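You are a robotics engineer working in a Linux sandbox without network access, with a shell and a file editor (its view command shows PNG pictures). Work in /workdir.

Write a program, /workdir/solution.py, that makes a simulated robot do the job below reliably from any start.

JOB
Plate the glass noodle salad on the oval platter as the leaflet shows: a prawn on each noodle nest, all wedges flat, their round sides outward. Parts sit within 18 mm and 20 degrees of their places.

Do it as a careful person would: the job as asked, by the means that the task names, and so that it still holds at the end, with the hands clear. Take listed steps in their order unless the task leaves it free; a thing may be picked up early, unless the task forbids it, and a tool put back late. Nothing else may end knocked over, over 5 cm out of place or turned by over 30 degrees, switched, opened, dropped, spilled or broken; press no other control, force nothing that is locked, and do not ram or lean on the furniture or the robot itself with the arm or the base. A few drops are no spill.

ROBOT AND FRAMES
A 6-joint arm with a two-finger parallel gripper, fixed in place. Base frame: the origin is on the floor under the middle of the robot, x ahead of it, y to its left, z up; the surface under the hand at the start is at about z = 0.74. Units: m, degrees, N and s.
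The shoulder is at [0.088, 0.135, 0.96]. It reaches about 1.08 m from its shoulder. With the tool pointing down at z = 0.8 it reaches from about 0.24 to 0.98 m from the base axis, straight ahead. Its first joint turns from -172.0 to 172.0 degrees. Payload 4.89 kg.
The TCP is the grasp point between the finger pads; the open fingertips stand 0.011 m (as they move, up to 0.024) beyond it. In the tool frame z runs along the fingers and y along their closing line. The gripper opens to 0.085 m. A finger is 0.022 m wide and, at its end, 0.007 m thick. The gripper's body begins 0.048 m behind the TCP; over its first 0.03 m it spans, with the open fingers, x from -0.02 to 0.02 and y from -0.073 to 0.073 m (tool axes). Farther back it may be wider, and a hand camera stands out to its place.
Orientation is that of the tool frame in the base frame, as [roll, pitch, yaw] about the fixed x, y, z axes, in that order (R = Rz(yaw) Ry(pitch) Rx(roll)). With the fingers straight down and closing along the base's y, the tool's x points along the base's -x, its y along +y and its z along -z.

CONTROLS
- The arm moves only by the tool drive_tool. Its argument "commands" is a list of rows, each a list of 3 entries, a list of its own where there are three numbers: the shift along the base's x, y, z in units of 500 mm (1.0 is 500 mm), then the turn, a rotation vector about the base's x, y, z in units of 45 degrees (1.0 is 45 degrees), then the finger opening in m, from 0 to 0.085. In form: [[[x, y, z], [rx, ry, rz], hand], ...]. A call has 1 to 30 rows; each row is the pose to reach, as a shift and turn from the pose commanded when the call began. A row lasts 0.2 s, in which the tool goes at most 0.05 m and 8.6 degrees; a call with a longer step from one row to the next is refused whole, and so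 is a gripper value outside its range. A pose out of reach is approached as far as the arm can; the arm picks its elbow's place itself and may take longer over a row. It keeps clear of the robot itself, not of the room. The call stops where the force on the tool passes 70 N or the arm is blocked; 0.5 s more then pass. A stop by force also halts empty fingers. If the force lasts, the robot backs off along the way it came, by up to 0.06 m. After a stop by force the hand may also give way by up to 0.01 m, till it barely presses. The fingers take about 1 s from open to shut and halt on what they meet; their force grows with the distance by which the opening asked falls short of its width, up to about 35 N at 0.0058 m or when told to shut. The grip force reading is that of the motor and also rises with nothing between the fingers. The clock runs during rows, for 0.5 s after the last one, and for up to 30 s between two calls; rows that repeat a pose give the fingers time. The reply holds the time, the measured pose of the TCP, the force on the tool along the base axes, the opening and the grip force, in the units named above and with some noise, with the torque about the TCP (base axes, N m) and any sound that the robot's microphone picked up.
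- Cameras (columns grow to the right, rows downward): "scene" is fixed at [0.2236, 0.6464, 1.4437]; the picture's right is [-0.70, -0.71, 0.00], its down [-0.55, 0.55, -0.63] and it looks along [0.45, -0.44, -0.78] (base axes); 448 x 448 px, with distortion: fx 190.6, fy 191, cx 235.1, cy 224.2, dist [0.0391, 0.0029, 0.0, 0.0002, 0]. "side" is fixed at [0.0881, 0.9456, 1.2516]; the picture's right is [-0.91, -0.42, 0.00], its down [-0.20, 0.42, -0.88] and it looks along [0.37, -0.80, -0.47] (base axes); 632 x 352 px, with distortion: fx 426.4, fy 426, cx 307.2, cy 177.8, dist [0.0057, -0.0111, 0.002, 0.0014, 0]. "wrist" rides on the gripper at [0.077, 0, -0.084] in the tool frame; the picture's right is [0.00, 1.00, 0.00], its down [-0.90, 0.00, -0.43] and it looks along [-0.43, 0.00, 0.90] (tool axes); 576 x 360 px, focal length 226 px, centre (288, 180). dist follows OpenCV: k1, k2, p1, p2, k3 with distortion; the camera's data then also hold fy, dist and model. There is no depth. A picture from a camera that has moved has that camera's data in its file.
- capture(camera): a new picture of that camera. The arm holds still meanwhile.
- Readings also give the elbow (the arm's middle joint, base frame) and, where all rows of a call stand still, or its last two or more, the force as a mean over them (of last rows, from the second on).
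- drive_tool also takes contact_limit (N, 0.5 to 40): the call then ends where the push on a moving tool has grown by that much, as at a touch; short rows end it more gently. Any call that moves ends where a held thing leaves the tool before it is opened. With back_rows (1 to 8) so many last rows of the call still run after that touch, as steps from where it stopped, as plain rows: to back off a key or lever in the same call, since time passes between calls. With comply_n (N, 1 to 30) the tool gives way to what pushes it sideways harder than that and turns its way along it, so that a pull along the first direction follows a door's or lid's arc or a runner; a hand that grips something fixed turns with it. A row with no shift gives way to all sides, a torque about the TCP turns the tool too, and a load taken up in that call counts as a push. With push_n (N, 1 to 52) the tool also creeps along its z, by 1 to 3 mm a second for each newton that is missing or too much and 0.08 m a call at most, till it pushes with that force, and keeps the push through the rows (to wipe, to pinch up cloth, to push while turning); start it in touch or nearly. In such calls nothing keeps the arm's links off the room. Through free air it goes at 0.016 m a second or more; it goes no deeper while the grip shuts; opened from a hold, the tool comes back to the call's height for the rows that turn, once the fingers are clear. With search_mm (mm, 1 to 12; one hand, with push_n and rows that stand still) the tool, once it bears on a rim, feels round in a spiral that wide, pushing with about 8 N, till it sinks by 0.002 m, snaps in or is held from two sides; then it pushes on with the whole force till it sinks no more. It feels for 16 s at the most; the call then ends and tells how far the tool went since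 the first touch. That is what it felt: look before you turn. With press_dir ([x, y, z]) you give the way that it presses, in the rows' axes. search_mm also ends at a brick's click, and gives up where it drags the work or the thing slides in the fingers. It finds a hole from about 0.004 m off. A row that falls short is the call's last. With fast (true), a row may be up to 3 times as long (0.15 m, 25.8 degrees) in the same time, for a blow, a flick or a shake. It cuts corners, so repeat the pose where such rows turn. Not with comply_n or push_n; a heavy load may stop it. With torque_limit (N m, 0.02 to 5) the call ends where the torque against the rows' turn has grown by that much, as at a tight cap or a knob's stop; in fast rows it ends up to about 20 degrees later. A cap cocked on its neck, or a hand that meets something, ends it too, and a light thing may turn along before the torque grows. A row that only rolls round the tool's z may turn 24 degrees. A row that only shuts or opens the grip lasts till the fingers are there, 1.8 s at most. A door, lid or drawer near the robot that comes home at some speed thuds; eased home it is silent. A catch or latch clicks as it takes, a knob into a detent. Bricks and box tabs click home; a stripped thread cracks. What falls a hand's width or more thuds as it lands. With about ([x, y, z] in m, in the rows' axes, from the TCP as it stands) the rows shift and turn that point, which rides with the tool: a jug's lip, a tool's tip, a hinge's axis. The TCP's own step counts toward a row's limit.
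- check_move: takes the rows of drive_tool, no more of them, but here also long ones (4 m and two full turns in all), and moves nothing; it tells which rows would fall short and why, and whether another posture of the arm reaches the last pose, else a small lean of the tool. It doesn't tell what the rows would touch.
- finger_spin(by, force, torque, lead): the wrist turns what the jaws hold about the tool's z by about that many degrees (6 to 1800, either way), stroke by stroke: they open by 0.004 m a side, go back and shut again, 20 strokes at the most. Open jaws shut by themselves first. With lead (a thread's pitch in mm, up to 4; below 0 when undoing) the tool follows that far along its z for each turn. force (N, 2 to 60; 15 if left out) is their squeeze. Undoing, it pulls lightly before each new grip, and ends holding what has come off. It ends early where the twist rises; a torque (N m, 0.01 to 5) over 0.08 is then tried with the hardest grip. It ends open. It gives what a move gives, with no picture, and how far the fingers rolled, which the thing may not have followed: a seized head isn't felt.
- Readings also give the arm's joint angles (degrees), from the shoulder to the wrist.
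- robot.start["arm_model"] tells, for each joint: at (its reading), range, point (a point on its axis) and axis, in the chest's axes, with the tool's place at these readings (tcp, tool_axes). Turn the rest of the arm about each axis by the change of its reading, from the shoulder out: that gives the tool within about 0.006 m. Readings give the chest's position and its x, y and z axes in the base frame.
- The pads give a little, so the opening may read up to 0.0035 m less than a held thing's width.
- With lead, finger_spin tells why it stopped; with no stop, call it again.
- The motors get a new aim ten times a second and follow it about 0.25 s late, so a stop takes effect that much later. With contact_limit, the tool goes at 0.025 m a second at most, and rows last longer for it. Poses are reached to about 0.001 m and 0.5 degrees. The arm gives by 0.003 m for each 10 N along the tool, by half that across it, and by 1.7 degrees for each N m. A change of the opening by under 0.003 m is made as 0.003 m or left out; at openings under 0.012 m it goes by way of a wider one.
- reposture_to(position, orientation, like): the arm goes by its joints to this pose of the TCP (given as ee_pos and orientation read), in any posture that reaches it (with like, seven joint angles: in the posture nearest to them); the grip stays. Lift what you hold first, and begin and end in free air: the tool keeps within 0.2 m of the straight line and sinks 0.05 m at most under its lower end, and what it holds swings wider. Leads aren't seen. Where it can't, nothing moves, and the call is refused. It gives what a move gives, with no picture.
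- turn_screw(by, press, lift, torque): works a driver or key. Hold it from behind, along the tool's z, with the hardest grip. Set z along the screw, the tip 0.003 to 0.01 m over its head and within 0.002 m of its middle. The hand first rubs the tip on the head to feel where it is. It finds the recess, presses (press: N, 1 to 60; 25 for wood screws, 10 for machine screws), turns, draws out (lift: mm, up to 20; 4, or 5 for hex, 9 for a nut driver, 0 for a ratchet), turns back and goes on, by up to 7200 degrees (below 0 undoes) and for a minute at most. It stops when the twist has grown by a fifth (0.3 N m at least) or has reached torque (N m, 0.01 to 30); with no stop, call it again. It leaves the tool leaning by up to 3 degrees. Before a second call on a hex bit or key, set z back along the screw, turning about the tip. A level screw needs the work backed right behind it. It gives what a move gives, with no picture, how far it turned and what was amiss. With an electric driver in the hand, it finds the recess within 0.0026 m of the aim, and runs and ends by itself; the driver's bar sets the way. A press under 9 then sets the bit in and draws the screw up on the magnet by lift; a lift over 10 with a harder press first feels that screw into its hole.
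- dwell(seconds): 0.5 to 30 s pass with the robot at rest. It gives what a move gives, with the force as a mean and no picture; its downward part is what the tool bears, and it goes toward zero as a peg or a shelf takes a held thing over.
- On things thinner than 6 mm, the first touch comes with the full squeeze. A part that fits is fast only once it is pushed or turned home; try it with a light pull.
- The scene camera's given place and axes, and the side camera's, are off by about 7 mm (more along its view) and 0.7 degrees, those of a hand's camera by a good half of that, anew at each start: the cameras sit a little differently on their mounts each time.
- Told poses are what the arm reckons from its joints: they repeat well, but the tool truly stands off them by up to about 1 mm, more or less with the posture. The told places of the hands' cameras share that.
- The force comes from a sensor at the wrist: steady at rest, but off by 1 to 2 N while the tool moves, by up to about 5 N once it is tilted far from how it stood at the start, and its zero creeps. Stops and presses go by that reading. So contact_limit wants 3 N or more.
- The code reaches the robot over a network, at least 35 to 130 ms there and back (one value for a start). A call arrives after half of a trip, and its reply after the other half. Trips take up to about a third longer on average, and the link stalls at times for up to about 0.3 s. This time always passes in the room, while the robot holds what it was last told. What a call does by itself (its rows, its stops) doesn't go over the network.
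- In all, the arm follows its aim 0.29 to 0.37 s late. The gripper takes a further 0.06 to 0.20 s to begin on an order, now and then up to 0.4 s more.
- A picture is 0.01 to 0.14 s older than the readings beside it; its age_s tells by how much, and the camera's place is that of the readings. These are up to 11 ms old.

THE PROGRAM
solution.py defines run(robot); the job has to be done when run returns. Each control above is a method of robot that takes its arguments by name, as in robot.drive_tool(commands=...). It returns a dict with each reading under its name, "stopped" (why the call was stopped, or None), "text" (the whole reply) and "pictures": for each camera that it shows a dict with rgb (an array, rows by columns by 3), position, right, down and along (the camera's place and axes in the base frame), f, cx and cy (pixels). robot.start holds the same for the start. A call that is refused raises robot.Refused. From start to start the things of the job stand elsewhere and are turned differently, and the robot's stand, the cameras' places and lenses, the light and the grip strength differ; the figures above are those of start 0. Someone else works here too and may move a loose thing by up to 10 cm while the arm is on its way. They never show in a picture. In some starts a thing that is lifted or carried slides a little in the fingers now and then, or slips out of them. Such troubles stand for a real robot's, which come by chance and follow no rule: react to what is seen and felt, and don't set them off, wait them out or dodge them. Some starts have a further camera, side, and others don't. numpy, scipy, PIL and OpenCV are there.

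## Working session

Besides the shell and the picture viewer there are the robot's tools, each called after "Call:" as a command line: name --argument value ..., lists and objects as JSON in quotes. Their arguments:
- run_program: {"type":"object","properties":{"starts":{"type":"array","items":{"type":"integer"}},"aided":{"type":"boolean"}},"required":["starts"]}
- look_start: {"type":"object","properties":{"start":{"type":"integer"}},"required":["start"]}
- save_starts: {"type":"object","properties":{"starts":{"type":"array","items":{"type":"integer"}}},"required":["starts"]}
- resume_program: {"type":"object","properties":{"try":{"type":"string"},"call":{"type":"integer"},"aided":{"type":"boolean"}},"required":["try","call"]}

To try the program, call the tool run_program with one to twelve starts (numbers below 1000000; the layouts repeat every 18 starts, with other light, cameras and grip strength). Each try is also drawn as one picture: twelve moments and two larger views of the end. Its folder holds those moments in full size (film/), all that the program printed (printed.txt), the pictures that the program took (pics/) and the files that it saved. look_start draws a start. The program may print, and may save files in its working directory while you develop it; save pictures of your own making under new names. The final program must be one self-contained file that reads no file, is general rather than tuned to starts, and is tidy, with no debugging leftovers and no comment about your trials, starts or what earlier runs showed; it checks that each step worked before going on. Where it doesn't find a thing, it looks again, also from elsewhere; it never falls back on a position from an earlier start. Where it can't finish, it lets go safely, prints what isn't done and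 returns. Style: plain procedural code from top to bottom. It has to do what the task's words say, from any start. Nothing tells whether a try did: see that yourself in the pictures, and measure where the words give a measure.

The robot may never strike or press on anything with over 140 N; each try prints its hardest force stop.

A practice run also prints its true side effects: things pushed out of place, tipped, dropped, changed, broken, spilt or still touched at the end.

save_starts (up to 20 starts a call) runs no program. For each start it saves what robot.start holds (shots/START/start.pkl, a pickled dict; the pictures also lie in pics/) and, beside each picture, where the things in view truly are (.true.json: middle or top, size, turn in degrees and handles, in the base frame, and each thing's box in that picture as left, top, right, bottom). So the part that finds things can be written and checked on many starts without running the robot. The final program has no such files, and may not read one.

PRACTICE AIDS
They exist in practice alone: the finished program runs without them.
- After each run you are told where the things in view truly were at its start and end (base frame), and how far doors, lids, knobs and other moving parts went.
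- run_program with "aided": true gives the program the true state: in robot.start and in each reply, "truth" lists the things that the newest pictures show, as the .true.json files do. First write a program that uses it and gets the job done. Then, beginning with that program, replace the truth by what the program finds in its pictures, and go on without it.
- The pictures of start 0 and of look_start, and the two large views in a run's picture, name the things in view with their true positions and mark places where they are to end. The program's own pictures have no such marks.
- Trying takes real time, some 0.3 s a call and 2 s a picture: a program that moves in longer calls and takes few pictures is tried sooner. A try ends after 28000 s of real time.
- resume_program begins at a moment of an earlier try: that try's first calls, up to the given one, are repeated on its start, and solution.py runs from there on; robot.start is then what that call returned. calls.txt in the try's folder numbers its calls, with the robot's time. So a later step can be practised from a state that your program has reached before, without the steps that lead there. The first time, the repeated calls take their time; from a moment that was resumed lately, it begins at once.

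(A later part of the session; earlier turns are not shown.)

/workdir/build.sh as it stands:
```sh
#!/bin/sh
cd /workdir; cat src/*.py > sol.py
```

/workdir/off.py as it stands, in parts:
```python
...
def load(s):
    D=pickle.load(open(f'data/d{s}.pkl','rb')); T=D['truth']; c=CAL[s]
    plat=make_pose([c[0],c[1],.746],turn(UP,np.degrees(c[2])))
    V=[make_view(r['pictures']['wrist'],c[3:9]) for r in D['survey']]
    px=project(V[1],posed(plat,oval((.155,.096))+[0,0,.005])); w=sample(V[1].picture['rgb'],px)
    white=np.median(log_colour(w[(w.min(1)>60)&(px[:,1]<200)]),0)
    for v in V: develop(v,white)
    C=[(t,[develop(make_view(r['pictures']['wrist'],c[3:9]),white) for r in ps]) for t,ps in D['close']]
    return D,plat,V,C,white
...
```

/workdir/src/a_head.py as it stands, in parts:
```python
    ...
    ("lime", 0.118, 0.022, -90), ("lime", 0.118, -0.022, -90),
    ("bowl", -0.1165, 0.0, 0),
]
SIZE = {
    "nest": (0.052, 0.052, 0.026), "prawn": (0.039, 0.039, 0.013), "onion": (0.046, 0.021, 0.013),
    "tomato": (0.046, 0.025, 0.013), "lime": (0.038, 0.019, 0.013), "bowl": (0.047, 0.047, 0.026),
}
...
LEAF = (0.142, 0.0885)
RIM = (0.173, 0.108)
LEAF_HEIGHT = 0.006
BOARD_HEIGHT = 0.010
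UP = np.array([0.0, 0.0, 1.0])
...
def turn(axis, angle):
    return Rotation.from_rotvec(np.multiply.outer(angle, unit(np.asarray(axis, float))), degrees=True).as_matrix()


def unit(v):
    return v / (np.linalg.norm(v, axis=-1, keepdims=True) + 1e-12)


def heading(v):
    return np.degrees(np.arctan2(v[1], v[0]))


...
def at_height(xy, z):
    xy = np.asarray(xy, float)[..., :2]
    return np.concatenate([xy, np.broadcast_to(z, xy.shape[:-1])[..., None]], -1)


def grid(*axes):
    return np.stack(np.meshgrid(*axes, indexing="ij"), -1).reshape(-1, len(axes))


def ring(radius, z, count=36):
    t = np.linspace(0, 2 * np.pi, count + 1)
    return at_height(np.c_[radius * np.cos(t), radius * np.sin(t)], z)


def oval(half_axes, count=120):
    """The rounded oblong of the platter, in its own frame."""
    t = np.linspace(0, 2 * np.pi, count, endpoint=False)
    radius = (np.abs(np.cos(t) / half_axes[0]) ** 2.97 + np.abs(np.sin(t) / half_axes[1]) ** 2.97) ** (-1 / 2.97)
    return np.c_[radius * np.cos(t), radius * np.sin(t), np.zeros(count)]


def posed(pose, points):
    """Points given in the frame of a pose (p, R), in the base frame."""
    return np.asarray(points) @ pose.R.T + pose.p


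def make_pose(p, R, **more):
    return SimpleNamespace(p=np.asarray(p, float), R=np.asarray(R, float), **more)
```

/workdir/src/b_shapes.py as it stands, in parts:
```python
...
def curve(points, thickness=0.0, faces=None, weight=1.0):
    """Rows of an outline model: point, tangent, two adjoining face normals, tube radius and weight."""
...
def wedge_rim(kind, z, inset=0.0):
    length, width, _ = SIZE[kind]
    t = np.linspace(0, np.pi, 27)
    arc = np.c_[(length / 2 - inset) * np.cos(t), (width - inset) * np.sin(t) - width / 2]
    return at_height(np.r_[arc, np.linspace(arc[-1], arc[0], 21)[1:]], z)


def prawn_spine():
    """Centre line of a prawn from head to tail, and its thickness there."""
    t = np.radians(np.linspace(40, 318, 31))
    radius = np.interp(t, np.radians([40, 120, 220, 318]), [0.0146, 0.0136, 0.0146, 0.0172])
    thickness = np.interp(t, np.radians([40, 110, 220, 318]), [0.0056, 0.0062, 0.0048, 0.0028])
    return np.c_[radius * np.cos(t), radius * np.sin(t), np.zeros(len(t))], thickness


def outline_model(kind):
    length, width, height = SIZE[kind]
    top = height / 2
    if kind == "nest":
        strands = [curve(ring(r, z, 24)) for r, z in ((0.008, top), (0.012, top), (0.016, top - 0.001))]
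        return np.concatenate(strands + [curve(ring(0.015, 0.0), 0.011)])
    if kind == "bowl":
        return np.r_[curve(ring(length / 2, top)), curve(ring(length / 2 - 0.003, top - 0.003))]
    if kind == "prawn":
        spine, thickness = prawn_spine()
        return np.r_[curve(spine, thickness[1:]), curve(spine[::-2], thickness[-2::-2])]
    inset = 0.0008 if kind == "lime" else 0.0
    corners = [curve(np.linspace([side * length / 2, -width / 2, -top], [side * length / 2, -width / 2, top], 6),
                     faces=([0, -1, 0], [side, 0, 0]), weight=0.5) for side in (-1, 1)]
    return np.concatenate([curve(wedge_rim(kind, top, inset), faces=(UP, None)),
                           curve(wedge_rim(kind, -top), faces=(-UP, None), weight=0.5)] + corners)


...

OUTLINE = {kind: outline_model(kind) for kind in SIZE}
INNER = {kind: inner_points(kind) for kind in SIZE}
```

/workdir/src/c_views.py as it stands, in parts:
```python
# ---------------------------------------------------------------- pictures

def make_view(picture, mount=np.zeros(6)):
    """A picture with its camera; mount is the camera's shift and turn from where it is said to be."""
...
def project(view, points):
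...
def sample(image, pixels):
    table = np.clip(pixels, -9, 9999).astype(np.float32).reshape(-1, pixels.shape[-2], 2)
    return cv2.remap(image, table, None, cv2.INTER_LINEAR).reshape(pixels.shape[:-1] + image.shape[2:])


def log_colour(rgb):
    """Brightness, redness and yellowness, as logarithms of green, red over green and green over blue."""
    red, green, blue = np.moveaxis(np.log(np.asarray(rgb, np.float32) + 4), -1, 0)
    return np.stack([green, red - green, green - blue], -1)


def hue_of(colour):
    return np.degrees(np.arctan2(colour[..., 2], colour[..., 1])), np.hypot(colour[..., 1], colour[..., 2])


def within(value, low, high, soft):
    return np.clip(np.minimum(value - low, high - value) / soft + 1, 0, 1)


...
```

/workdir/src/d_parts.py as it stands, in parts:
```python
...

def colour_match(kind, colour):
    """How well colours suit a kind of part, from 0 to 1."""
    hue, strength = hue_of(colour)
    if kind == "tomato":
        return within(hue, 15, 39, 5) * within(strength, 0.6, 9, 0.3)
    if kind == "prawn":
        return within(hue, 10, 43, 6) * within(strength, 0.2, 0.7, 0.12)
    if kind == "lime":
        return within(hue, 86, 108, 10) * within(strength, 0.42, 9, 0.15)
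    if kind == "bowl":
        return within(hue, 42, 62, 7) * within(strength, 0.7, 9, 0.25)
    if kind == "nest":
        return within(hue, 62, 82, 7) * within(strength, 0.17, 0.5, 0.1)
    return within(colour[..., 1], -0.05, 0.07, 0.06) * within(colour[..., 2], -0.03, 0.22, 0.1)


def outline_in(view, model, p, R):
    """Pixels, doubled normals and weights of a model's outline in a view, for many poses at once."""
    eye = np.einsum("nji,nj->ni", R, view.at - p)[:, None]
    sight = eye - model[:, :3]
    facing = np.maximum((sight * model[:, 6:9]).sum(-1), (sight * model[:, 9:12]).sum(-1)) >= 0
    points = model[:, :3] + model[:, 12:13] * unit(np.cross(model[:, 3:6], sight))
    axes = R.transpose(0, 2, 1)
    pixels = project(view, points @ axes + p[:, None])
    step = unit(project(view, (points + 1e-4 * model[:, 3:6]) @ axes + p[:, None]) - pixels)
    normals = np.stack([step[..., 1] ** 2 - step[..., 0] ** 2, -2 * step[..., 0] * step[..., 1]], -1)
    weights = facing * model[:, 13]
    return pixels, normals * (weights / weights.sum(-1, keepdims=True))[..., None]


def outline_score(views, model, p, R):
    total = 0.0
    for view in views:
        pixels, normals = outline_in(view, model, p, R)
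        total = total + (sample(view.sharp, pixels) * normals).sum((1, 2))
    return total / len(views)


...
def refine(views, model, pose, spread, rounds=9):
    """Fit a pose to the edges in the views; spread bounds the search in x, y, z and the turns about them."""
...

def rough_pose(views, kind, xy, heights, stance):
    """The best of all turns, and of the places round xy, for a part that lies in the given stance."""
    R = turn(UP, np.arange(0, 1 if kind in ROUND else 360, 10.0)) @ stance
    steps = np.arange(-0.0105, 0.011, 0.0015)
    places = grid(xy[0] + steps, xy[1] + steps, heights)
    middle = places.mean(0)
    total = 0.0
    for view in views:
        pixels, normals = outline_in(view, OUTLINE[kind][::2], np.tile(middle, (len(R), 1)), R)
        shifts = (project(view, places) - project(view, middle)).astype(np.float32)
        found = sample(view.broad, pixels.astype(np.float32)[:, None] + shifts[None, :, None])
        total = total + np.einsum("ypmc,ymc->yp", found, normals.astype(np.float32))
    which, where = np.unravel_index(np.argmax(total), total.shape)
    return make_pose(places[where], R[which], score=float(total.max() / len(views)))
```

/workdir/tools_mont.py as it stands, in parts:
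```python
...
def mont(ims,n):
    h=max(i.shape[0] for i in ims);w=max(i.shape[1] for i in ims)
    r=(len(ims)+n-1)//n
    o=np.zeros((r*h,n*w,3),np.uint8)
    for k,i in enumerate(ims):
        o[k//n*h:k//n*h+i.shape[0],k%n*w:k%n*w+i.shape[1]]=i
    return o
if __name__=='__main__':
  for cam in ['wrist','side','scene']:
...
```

View /workdir/pics/a.png

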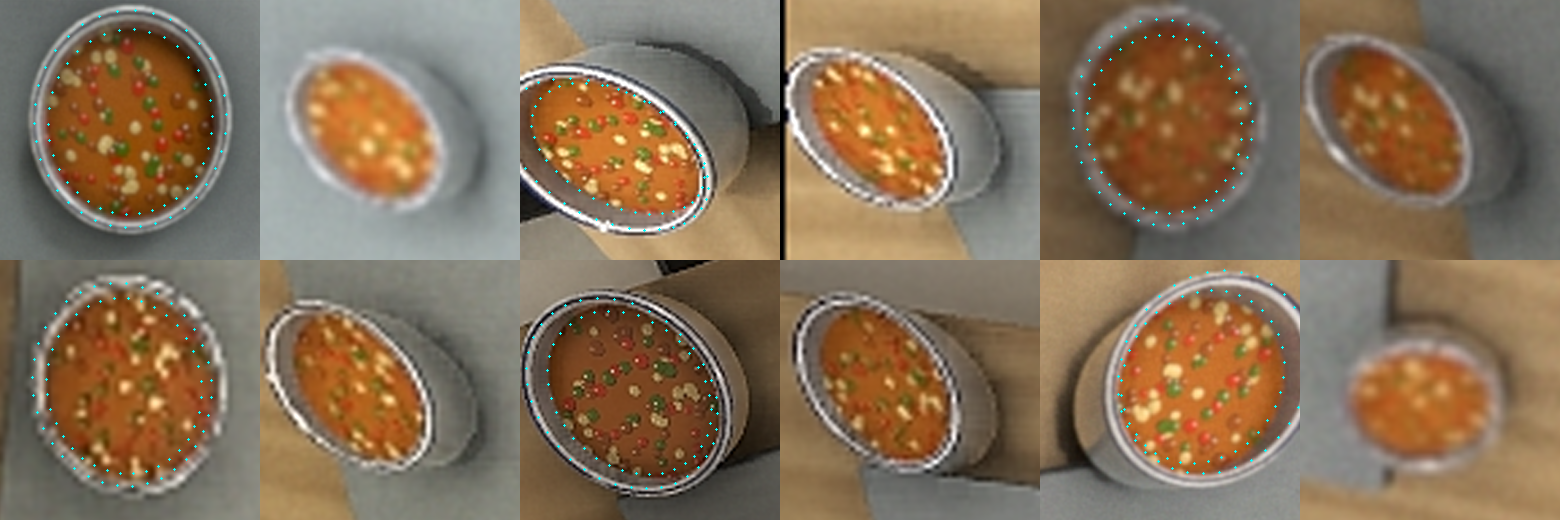

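```bash
cd /workdir && python - <<'EOF'
import re
s=open('src/a_head.py').read()
s=s.replace('"bowl": (0.047, 0.047, 0.026)','"bowl": (0.050, 0.050, 0.024)').replace('("bowl", -0.1165, 0.0, 0)','("bowl", -0.115, 0.0, 0)')
s=s.replace('RIM = (0.173, 0.108)\nLEAF_HEIGHT = 0.006\n','RIM = 1.22  # the platter\'s outer edge, in sizes of the leaf\nLEAF_HEIGHT = 0.006\nRIM_HEIGHT = 0.022\nLEAFLET = (0.42, 0.30)\nLEAFLET_LEAN = 30\n')
s=s.replace('''def make_pose(''','''def local(pose, points):
    return (points - pose.p) @ pose.R


def apart(a, b):
    return float(np.linalg.norm(a[:2] - b[:2]))


def tilt_of(R):
    """How far a frame's z is from the vertical, up or down."""
    return float(np.degrees(np.arccos(min(abs(R[2, 2]), 1.0))))


def make_pose(''')
s=s.replace('''def oval(half_axes, count=120):
    """The rounded oblong of the platter, in its own frame."""
    t = np.linspace(0, 2 * np.pi, count, endpoint=False)
    radius = (np.abs(np.cos(t) / half_axes[0]) ** 2.97 + np.abs(np.sin(t) / half_axes[1]) ** 2.97) ** (-1 / 2.97)
    return np.c_[radius * np.cos(t), radius * np.sin(t), np.zeros(count)]
''','''def oval_size(points):
    """For points in the platter's frame, the size of the rounded oblong through them: 1 on the leaf's edge."""
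    return (np.abs(points[..., :2] / LEAF) ** 2.97).sum(-1) ** (1 / 2.97)


def oval(size, count=120):
    rays = ring(1.0, 0.0, count)[:-1]
    return rays * size / oval_size(rays)[:, None]
''')
open('src/a_head.py','w').write(s)
s=open('src/b_shapes.py').read()
s=s.replace("np.c_[radius * np.cos(t), radius * np.sin(t), np.zeros(len(t))], thickness","np.c_[radius * np.cos(t) - 0.001, radius * np.sin(t), np.zeros(len(t))], thickness")
s=s.replace("np.r_[curve(ring(length / 2, top)), curve(ring(length / 2 - 0.003, top - 0.003))]","np.r_[curve(ring(length / 2 - 0.0012, top)), curve(ring(length / 2 - 0.004, top - 0.004))]")
s=s.replace('''        return np.r_[curve(spine, thickness[1:]), curve(spine[::-2], thickness[-2::-2])]
''','''        head = ring(1e-4, 0.0, 16)[10:] @ turn(UP, 10).T + spine[1]
        tail = spine[-1] + np.outer(np.linspace(0.003, -0.003, 5), unit(spine[-1]))
        return np.r_[curve(spine, thickness[1:]), curve(spine[::-2], thickness[-2::-2]),
                     curve(head, thickness[0]), curve(tail)]
''')
s=s.replace('''OUTLINE = {''','''def body_points(kind):
    """Points that span a part's body."""
    length, _, height = SIZE[kind]
    top = height / 2
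    if kind == "prawn":
        spine, thickness = prawn_spine()
        ways = [unit(spine), UP, -UP]
        return np.concatenate([spine + thickness[:, None] * way for way in ways])
    if kind == "nest":
        return np.r_[ring(length / 2, 0.0), ring(0.019, top), ring(0.019, -top)]
    if kind == "bowl":
        return np.r_[ring(length / 2, top), ring(length / 2 - 0.002, -top)]
    return np.r_[wedge_rim(kind, top), wedge_rim(kind, -top)]


BODY = {kind: body_points(kind) for kind in SIZE}
OUTLINE = {''')
open('src/b_shapes.py','w').write(s)

s=open('src/d_parts.py').read()
i=s.index('def colour_match'); j=s.index('def outline_in'); k=s.index('def rough_pose')
open('src/c_views.py','a').write(s[j:k])
open('src/e_parts.py','w').write(s[:j]+s[k:])
EOF
rm src/d_parts.py
cat >> src/c_views.py <<'EOF'
def mosaic(views, points, feature):
    """A feature of the views at points in space, mostly from the nearest view, and the distance of that view."""
    total, weights, nearest = 0.0, 1e-9, np.inf
    for view in views:
        pixels = project(view, points)
        distance = np.where(sample(view.free, pixels) > 0.99, np.linalg.norm(points - view.at, axis=-1), np.inf)
        weight = (0.4 / distance)[..., None] ** 6
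        total = total + weight * feature(view, pixels).reshape(points.shape[:-1] + (-1,))
        weights, nearest = weights + weight, np.minimum(nearest, distance)
    return (total / weights).astype(np.float32), nearest


def colour_at(view, pixels):
    return sample(view.colour, pixels)


def sheet(pose, xs, ys):
    """A raster of points in the xy plane of a pose."""
    return posed(pose, at_height(grid(xs, ys), 0.0)).reshape(len(xs), len(ys), 3)


def morph(image, operation, cells):
    disc = cv2.getStructuringElement(cv2.MORPH_ELLIPSE, (cells, cells))
    return cv2.morphologyEx(image.astype(np.float32), operation, disc)


EOF
cat > src/d_room.py <<'EOF'
# ---------------------------------------------------------------- the platter and the room

def best_match(evidence, wanted, unwanted, places, yaws):
    """The place and yaw at which there is most evidence at the wanted points and least at the unwanted ones."""
    best = make_pose(places[0], np.eye(3), score=-np.inf)
    for R in turn(UP, yaws):
        plus, minus = (evidence(places[:, None] + points @ R.T).mean(1) for points in (wanted, unwanted))
        which = np.argmax(plus - minus)
        if plus[which] - minus[which] > best.score:
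            best = make_pose(places[which], R, score=float(plus[which] - minus[which]))
    return best


def spot_platter(views, middle, span, step):
    """The platter's rough pose, by its green leaf in a rim that is not green; None if no view shows it."""
    greens = []
    for view in views:
        colour = log_colour(view.picture["rgb"])
        greens.append(within(colour[..., 1], -9, -0.16, 0.1) * within(colour[..., 2], 0.3, 9, 0.15))

    def green(points):
        return np.max([sample(mask, project(view, points)) for view, mask in zip(views, greens)], axis=0)

    steps = np.arange(-span, span, step)
    found = best_match(green, np.r_[oval(0.92, 32), oval(0.6, 12)], oval(1.12, 32),
                       middle + at_height(grid(steps, steps), 0.0), np.arange(0, 180, step * 600))
    return found if found.score > 0.3 else None


def leaf_edge(view, platter, reach):
    """Where a view shows the leaf's edge: points of the platter, and the pixels and normals found for them."""
    edge = oval(1.0)
    pixels = project(view, posed(platter, edge))
    step = unit(np.roll(pixels, -1, 0) - np.roll(pixels, 1, 0))
    normals = step[:, ::-1] * [-1, 1]
    offsets = np.arange(-reach - 2, reach + 2.1, 0.5)
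    strips = sample(view.picture["rgb"].astype(np.float32), pixels[:, None] + offsets[:, None] * normals[:, None])
    rise = strips[:, 4:, 2] - strips[:, :-4, 2]
    rows, peak = np.arange(len(edge)), np.clip(rise.argmax(1), 2, rise.shape[1] - 3)
    around = np.maximum(rise[rows[:, None], peak[:, None] + np.arange(-2, 3)] - rise[rows, peak][:, None] / 2, 0)
    shift = offsets[peak + 2] + 0.5 * around @ np.arange(-2, 3) / (around.sum(1) + 1e-6)
    inner, outer = strips[:, 0], strips[:, -1]
    good = ((rise[rows, peak] > 0.3 * outer[:, 2]) & (outer[:, 2] > 1.5 * inner[:, 2]) & (strips.min((1, 2)) > 2)
            & (inner[:, 1] > 1.15 * inner[:, 0]) & (inner[:, 1] > 1.3 * inner[:, 2]))
    return edge[good], (pixels + shift[:, None] * normals)[good], normals[good]


def fit_leaf(pictures, platter, mount, calibrate):
    """Fit the platter's pose, and to calibrate also the hand camera's mount, to the leaf's edge.

    Gives the pose, the mount and the number of edge points that agree with them.
    """
    def unpack(x):
        pose = make_pose(platter.p + [x[0], x[1], 0.0], turn(UP, x[2]) @ platter.R)
        return pose, mount + x[3:] if calibrate else mount

    def misfit(x, edges):
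        pose, offset = unpack(x)
        gaps = [((project(make_view(picture, offset), posed(pose, edge)) - pixels) * normals).sum(1)
                for picture, (edge, pixels, normals) in zip(pictures, edges)]
        return np.concatenate(gaps + [x[:3] * [1, 1, 0.01], offset / np.repeat([0.008, 0.015], 3)])

    x = np.zeros(9 if calibrate else 3)
    for reach in (12, 6, 3):
        pose, offset = unpack(x)
        edges = [leaf_edge(make_view(picture, offset), pose, reach) for picture in pictures]
        fit = least_squares(misfit, x, args=(edges,), loss="cauchy", f_scale=reach / 6, x_scale="jac")
        x = fit.x
    return *unpack(x), int((np.abs(fit.fun[:-9]) < 1.5).sum())


def rim_white(views, platter):
    """The colour of the platter's white rim, by which the other colours are judged."""
    points = posed(platter, oval(1.09) + 0.005 * UP)
    rgb = np.concatenate([sample(view.picture["rgb"], project(view, points)) for view in views])
    rgb = rgb[rgb.min(1) > 60]
    unclipped = rgb[rgb.max(1) < 250]
    return np.median(log_colour(unclipped if len(unclipped) > 30 else rgb), axis=0)


def woodiness(colour):
    hue, strength = hue_of(colour)
    return within(hue, 45, 80, 8) * within(strength, 0.26, 0.7, 0.08) * within(colour[..., 0], -1.4, 9, 0.2)


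def map_table(world):
    """The table's frame (x away from the robot, from the platter) and its near, far, right and left ends."""
    steps = np.arange(-0.9, 0.9, 0.004)
    middle = at_height(world.platter.p, world.platter.p[2] - LEAF_HEIGHT)
    points = sheet(make_pose(middle, np.eye(3)), steps, steps)
    colour, distance = mosaic(world.views, points, colour_at)
    wood = morph((woodiness(colour) > 0.5) & (distance < 0.85), cv2.MORPH_OPEN, 7) > 0
    labels, _ = ndimage.label(ndimage.binary_dilation(wood, iterations=10))
    wood &= labels == np.argmax(np.bincount(labels[wood]))
    border = (wood & ~ndimage.binary_erosion(wood) & ndimage.binary_erosion(distance < 0.85, iterations=3))

    def straightness(yaw):
        spots = (points[border] - middle) @ turn(UP, yaw)
        return sum((np.histogram(spots[:, axis], np.arange(-1.3, 1.3, 0.006))[0] ** 2).sum() for axis in (0, 1))

    world.table = make_pose(middle, turn(UP, max(heading(middle) + np.arange(-45, 45, 0.5), key=straightness)))
    spots = local(world.table, points[wood])
    world.near, world.far = np.percentile(spots[:, 0], [0.2, 99.8])
    world.right, world.left = np.percentile(spots[:, 1], [0.1, 99.9])


def map_leaflet(world):
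    """The pose of the leaflet's foot (x to its back), found as a long pale edge on the wood behind the platter."""
    def wood(points):
        return mosaic(world.views, points, lambda view, pixels: woodiness(colour_at(view, pixels)))[0][..., 0]

    xs, ys = np.arange(-0.1, 0.7, 0.004), np.arange(-0.7, 0.7, 0.004)
    points = sheet(world.table, xs, ys)
    raster = np.where(oval_size(local(world.platter, points)) < RIM + 0.05, 1, wood(points)).astype(np.float32)

    def paper(spots):
        return 1 - sample(raster, (local(world.table, spots)[..., 1::-1] - [ys[0], xs[0]]) / 0.004)

    half, height = LEAFLET[0] / 2, LEAFLET[1]
    inside = at_height(grid([0.005, 0.015, 0.04], np.linspace(-half + 0.01, half - 0.01, 15)), 0.0)
    outside = at_height(np.r_[grid([-0.005, -0.015], np.linspace(-half, half, 15)),
                              grid([0.0, 0.01, 0.02], [-half - 0.025, -half - 0.01, half + 0.01, half + 0.025])], 0.0)
    places = posed(world.table, at_height(grid(np.arange(0.1, 0.45, 0.005), np.arange(-0.3, 0.3, 0.008)), 0.0))
    foot = best_match(paper, inside, outside, places, heading(world.table.R[:, 0]) + np.arange(-30, 31, 2.0))
    slope = height * turn([0, 1, 0], LEAFLET_LEAN) @ UP
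    corners = np.array([[0, half, 0] + slope / 2, [0, half, 0], [0, -half, 0], [0, -half, 0] + slope / 2])
    model = np.concatenate([curve(np.linspace(a, b, 20)) for a, b in zip(corners, corners[1:])])
    views = [view for view in world.views if sample(view.free, project(view, posed(foot, inside))).mean() > 0.5]
    world.leaflet = refine(views or world.views, model, foot, [0.005, 0.005, 0, 0, 0, 1.5]) if foot.score > 0.4 else None


def fit_board(world, points):
    """A board's pose and half sizes, from points that lie on it."""
    middle, size, yaw = cv2.minAreaRect(np.float32(points[:, :2] * 1000))
    pose = make_pose(at_height(np.array(middle) / 1000, points[0, 2]), turn(UP, yaw))
    half = np.array(size) / 2000
    views = sorted(world.views, key=lambda view: np.linalg.norm(view.at - pose.p))[:6]
    line = np.linspace(-0.9, 0.9, 25)

    def side_scores(axis, sign, reaches, R):
        points = np.zeros((len(line), 3))
        points[:, 1 - axis] = line * half[1 - axis]
        places = pose.p + np.outer(sign * reaches, R[:, axis])
        return outline_score(views, curve(points), places, np.tile(R, (len(places), 1, 1)))

    steps = np.arange(-0.010, 0.0101, 0.0005)
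    fits = []
    for R in turn(UP, np.arange(-3, 3.1, 0.3)) @ pose.R:
        scores = np.array([[side_scores(axis, sign, half[axis] + steps, R) for sign in (-1, 1)] for axis in (0, 1)])
        fits.append((scores.max(-1).sum(), R, half[:, None] + steps[scores.argmax(-1)]))
    _, R, reaches = max(fits, key=lambda fit: fit[0])
    return make_pose(pose.p + R[:, :2] @ (reaches[:, 1] - reaches[:, 0]) / 2, R, half=reaches.mean(1))


def map_boards_and_cloth(world):
    """The boards are large grey patches on the table, the cloth is a patch of blue checks."""
    xs, ys = np.arange(world.near, world.far, 0.002), np.arange(world.right + 0.02, world.left, 0.002)
    points = sheet(world.table, xs, ys) + BOARD_HEIGHT * UP
    colour, distance = mosaic(world.views, points, colour_at)
    off_platter = oval_size(local(world.platter, points)) > RIM + 0.05
    blue = morph((colour[..., 2] < -0.22) & off_platter, cv2.MORPH_OPEN, 3)
    cloth = morph(morph(blue, cv2.MORPH_CLOSE, 25), cv2.MORPH_OPEN, 11)
    world.cloth = make_pose(points[0, 0], world.table.R, mask=morph(cloth, cv2.MORPH_DILATE, 9))
    grey = (colour[..., 1:].sum(-1) < 0.2) & (colour[..., 0] > -1.4) & (distance < 0.85) & off_platter
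    grey &= (world.cloth.mask == 0) & (leaflet_height(world, points, 0.03) == 0)
    labels, count = ndimage.label(morph(ndimage.binary_fill_holes(grey), cv2.MORPH_OPEN, 17))
    world.boards = []
    for label in range(1, count + 1):
        patch = points[labels == label]
        if len(patch) * 0.002 ** 2 > 0.025 and local(world.table, patch.mean(0))[0] < 0.2:
            world.boards.append(fit_board(world, patch))


def leaflet_height(world, points, margin):
    """How high the leaflet and its stand rise over the table under the points."""
    if world.leaflet is None:
        return np.zeros(points.shape[:-1])
    spots = local(world.leaflet, points)
    lean = np.radians(LEAFLET_LEAN)
    depth = LEAFLET[1] * np.sin(lean)
    under = (np.abs(spots[..., 1]) < LEAFLET[0] / 2 + margin) & (spots[..., 0] < 2 * depth + margin)
    return under * np.clip((spots[..., 0] + margin) / np.tan(lean), 0, LEAFLET[1] * np.cos(lean) + margin)


def support(world, points, margin=0.0):
    """The height of the table, a board or the platter under the points."""
    height = np.zeros(points.shape[:-1])
    for board in world.boards:
        height[(np.abs(local(board, points)[..., :2]) < board.half + margin).all(-1)] = BOARD_HEIGHT
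    size = oval_size(local(world.platter, points))
    dish = np.interp(size, [1.03, RIM - 0.05], [LEAF_HEIGHT, RIM_HEIGHT])
    return world.table.p[2] + np.where(size < RIM + 0.01 + margin / LEAF[1], dish, height)


def furniture(world, points, margin):
    """The height of what is to be given a wide berth: the leaflet, the cloth and whatever lies past the table."""
    spots = local(world.table, points)
    outside = (spots[..., 0] > world.far) | (spots[..., 1] < world.right + margin) | (spots[..., 1] > world.left)
    height = np.maximum(leaflet_height(world, points, margin), 2.0 * outside)
    if world.cloth is not None:
        cells = local(world.cloth, points)[..., 1::-1] / 0.002
        height = np.maximum(height, 0.04 * (sample(world.cloth.mask, cells) > 0.5))
    return np.where(height > 0, world.table.p[2] + height, 0.0)


def in_sight(world, view, point, radius=0.024):
    """Whether a view shows all of a thing at that point."""
    rays = np.linspace(point + 0.02 * UP, view.at, 25)
    return (sample(view.free, project(view, point + ring(radius, 0.0, 8))).min() > 0.99
            and (leaflet_height(world, rays, 0.01) < rays[:, 2] - world.table.p[2]).all())


EOF
./build.sh
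python - <<'EOF'
s=open('off.py').read()
s=s.replace("oval((.155,.096))","oval(1.09)")
open('off.py','w').write(s)
EOF
cat > t11.py <<'EOF'
from off import *
def draw_world(w,res=.003,parts=()):
    xs,ys=np.arange(.6,-.35,-res),np.arange(.85,-.8,-res)
    P=sheet(w.table,xs,ys)+[0,0,.008]
    im,_=mosaic(w.views,P,lambda v,px:sample(v.picture['rgb'],px)); im=im[...,::-1].astype(np.uint8).copy()
    for m,c in [(support(w,P)>w.table.p[2]+.001,(0,255,255)),(furniture(w,P,0.0)>0,(0,0,255))]:
        im[m&~ndimage.binary_erosion(m)]=c
    for q in parts:
        l=local(w.table,posed(q,BODY[q.kind])); px=np.c_[(ys[0]-l[:,1])/res,(xs[0]-l[:,0])/res]
        cv2.polylines(im,[cv2.convexHull(px.round().astype(np.int32))],True,(255,255,0)); cv2.putText(im,q.kind[0],tuple(px.max(0).astype(int)),0,.4,(255,255,255))
    return im
def world_of(s,log=False):
    D,plat,V,C,white=load(s); t0=time.time()
    sp=spot_platter([make_view(p) for p in D['start']['pictures'].values()],np.array([.3,.15,.746]),.8,.02)
    s2=spot_platter([make_view(D['survey'][1]['pictures']['wrist'])],sp.p,.06,.005)
    p2,m,n=fit_leaf([r['pictures']['wrist'] for r in D['survey']],s2,np.zeros(6),True)
    w=SimpleNamespace(platter=plat,views=V,cloth=None,boards=[],leaflet=None,parts=[])
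    t1=time.time(); map_table(w); map_leaflet(w); t2=time.time(); map_boards_and_cloth(w)
    if log: print(s,round(sp.score,2),((sp.p-plat.p)[:2]*1e3).round(),round(s2.score,2),((p2.p-plat.p)[:2]*1e3).round(),n,(rim_white(V,plat)-white).round(2),'hd',round(heading(w.table.R[:,0]),1),np.round([w.near,w.far,w.right,w.left],2),'lf',w.leaflet and round(w.leaflet.score,2),[(b.half*2e3).round() for b in w.boards],np.round([t1-t0,t2-t1,time.time()-t2],1))
    return D,w,C
if __name__=='__main__':
    ims=[]
    for s in range(18):
        D,w,C=world_of(s,True); ims.append(draw_world(w,.004))
    cv2.imwrite('pics/a.png',mont(ims,4))
EOF
python t11.py | sed 's/array//g'
```

```text
0 0.83 [-3. 15.] 1.0 [-1.  3.] 488 [ 0.03 -0.   -0.  ] hd 0.5 [-0.24  0.56 -0.67  0.74] lf 0.31 [([190., 309.]), ([309., 229.])] [1.5 0.7 0.5]
1 0.84 [0. 3.] 1.0 [-0. -2.] 466 [ 0.04 -0.01 -0.01] hd 45.1 [-0.28  0.52 -0.63  0.78] lf 0.36 [([309., 190.]), ([290., 230.])] [1.5 0.6 0.5]
2 0.89 [4. 6.] 1.0 [-8. 33.] 491 [ 0.01 -0.01 -0.01] hd 0.3 [-0.23  0.57 -0.66  0.74] lf 0.26 [([308., 229.]), ([309., 189.])] [1.4 0.6 0.5]
3 0.65 [-19. -17.] 0.92 [ 1. -1.] 510 [ 0.13 -0.   -0.  ] hd 0.3 [-0.17  0.62 -0.61  0.8 ] lf 0.28 [([229., 308.]), ([308., 190.])] [1.3 0.6 0.4]
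4 0.89 [ 6. -3.] 0.99 [0. 1.] 481 [-0.08  0.    0.  ] hd 45.1 [-0.23  0.57 -0.66  0.75] lf 0.29 [([309., 229.]), ([309., 189.])] [1.4 0.6 0.5]
5 0.79 [-10.  19.] 1.0 [-3.  3.] 508 [ 0.03 -0.   -0.01] hd -0.2 [-0.27  0.54 -0.66  0.75] lf 0.3 [([189., 310.]), ([230., 309.])] [1.5 0.8 0.5]
6 0.83 [3. 5.] 0.95 [-107.  -24.] 515 [-0.06 -0.   -0.01] hd -0.1 [-0.22  0.58 -0.63  0.77] lf 0.31 [([190., 310.]), ([230., 309.])] [1.7 0.7 0.5]
7 0.92 [8. 4.] 1.0 [4. 2.] 522 [ 0.18  0.   -0.  ] hd -0.1 [-0.24  0.56 -0.66  0.75] lf 0.35 [([230., 309.]), ([310., 189.])] [1.5 0.8 0.5]
8 0.62 [15. -6.] 1.0 [ 5. -4.] 505 [ 0.08 -0.   -0.01] hd 0.0 [-0.26  0.54 -0.64  0.85] lf 0.29 [([308., 189.]), ([308., 228.])] [1.4 0.6 0.5]
9 0.99 [3. 1.] 1.0 [0. 8.] 513 [-0.14 -0.01  0.  ] hd 44.9 [-0.25  0.55 -0.64  0.77] lf 0.31 [([310., 190.]), ([310., 230.])] [1.4 0.6 0.5]
10 0.76 [24. -0.] 1.0 [-1. -2.] 524 [ 0.03 -0.   -0.01] hd 45.3 [-0.25  0.55 -0.66  0.75] lf 0.3 [([310., 189.]), ([308., 230.])] [1.3 0.7 0.5]
11 0.73 [13. -3.] 0.99 [-2. -2.] 473 [-0.07 -0.   -0.01] hd 45.1 [-0.23  0.57 -0.67  0.74] lf 0.33 [([309., 230.]), ([309., 189.])] [1.3 0.7 0.5]
12 0.84 [ 6. -0.] 1.0 [1. 5.] 496 [-0.01  0.    0.  ] hd 45.4 [-0.23  0.57 -0.65  0.77] lf 0.29 [([309., 230.]), ([310., 190.])] [1.4 0.7 0.5]
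13 0.82 [-8. 13.] 1.0 [ 1. -5.] 484 [-0.05 -0.   -0.01] hd 0.0 [-0.28  0.52 -0.64  0.76] lf 0.26 [([309., 190.]), ([306., 229.])] [1.5 0.8 0.5]
14 0.62 [  5. -10.] 1.0 [3. 1.] 540 [-0.03 -0.   -0.01] hd 45.2 [-0.23  0.58 -0.64  0.77] lf 0.32 [([309., 189.]), ([308., 229.])] [1.5 0.8 0.6]
15 0.75 [ 7. -2.] 0.94 [ 1. -3.] 491 [ 0.12 -0.01 -0.  ] hd 0.4 [-0.21  0.59 -0.6   0.82] lf 0.28 [([308., 229.]), ([189., 309.])] [1.6 0.7 0.6]
16 0.7 [ 9. -7.] 0.91 [-1.  0.] 458 [ 0.05 -0.01 -0.01] hd 0.1 [-0.2   0.6  -0.66  0.74] lf 0.33 [([309., 229.]), ([309., 190.])] [1.5 0.7 0.6]
17 0.94 [-7. -8.] 0.93 [-0.  3.] 475 [ 0.04 -0.   -0.01] hd 45.0 [-0.21  0.59 -0.66  0.75] lf 0.32 [([309., 229.]), ([309., 190.])] [1.5 0.8 0.5]
```

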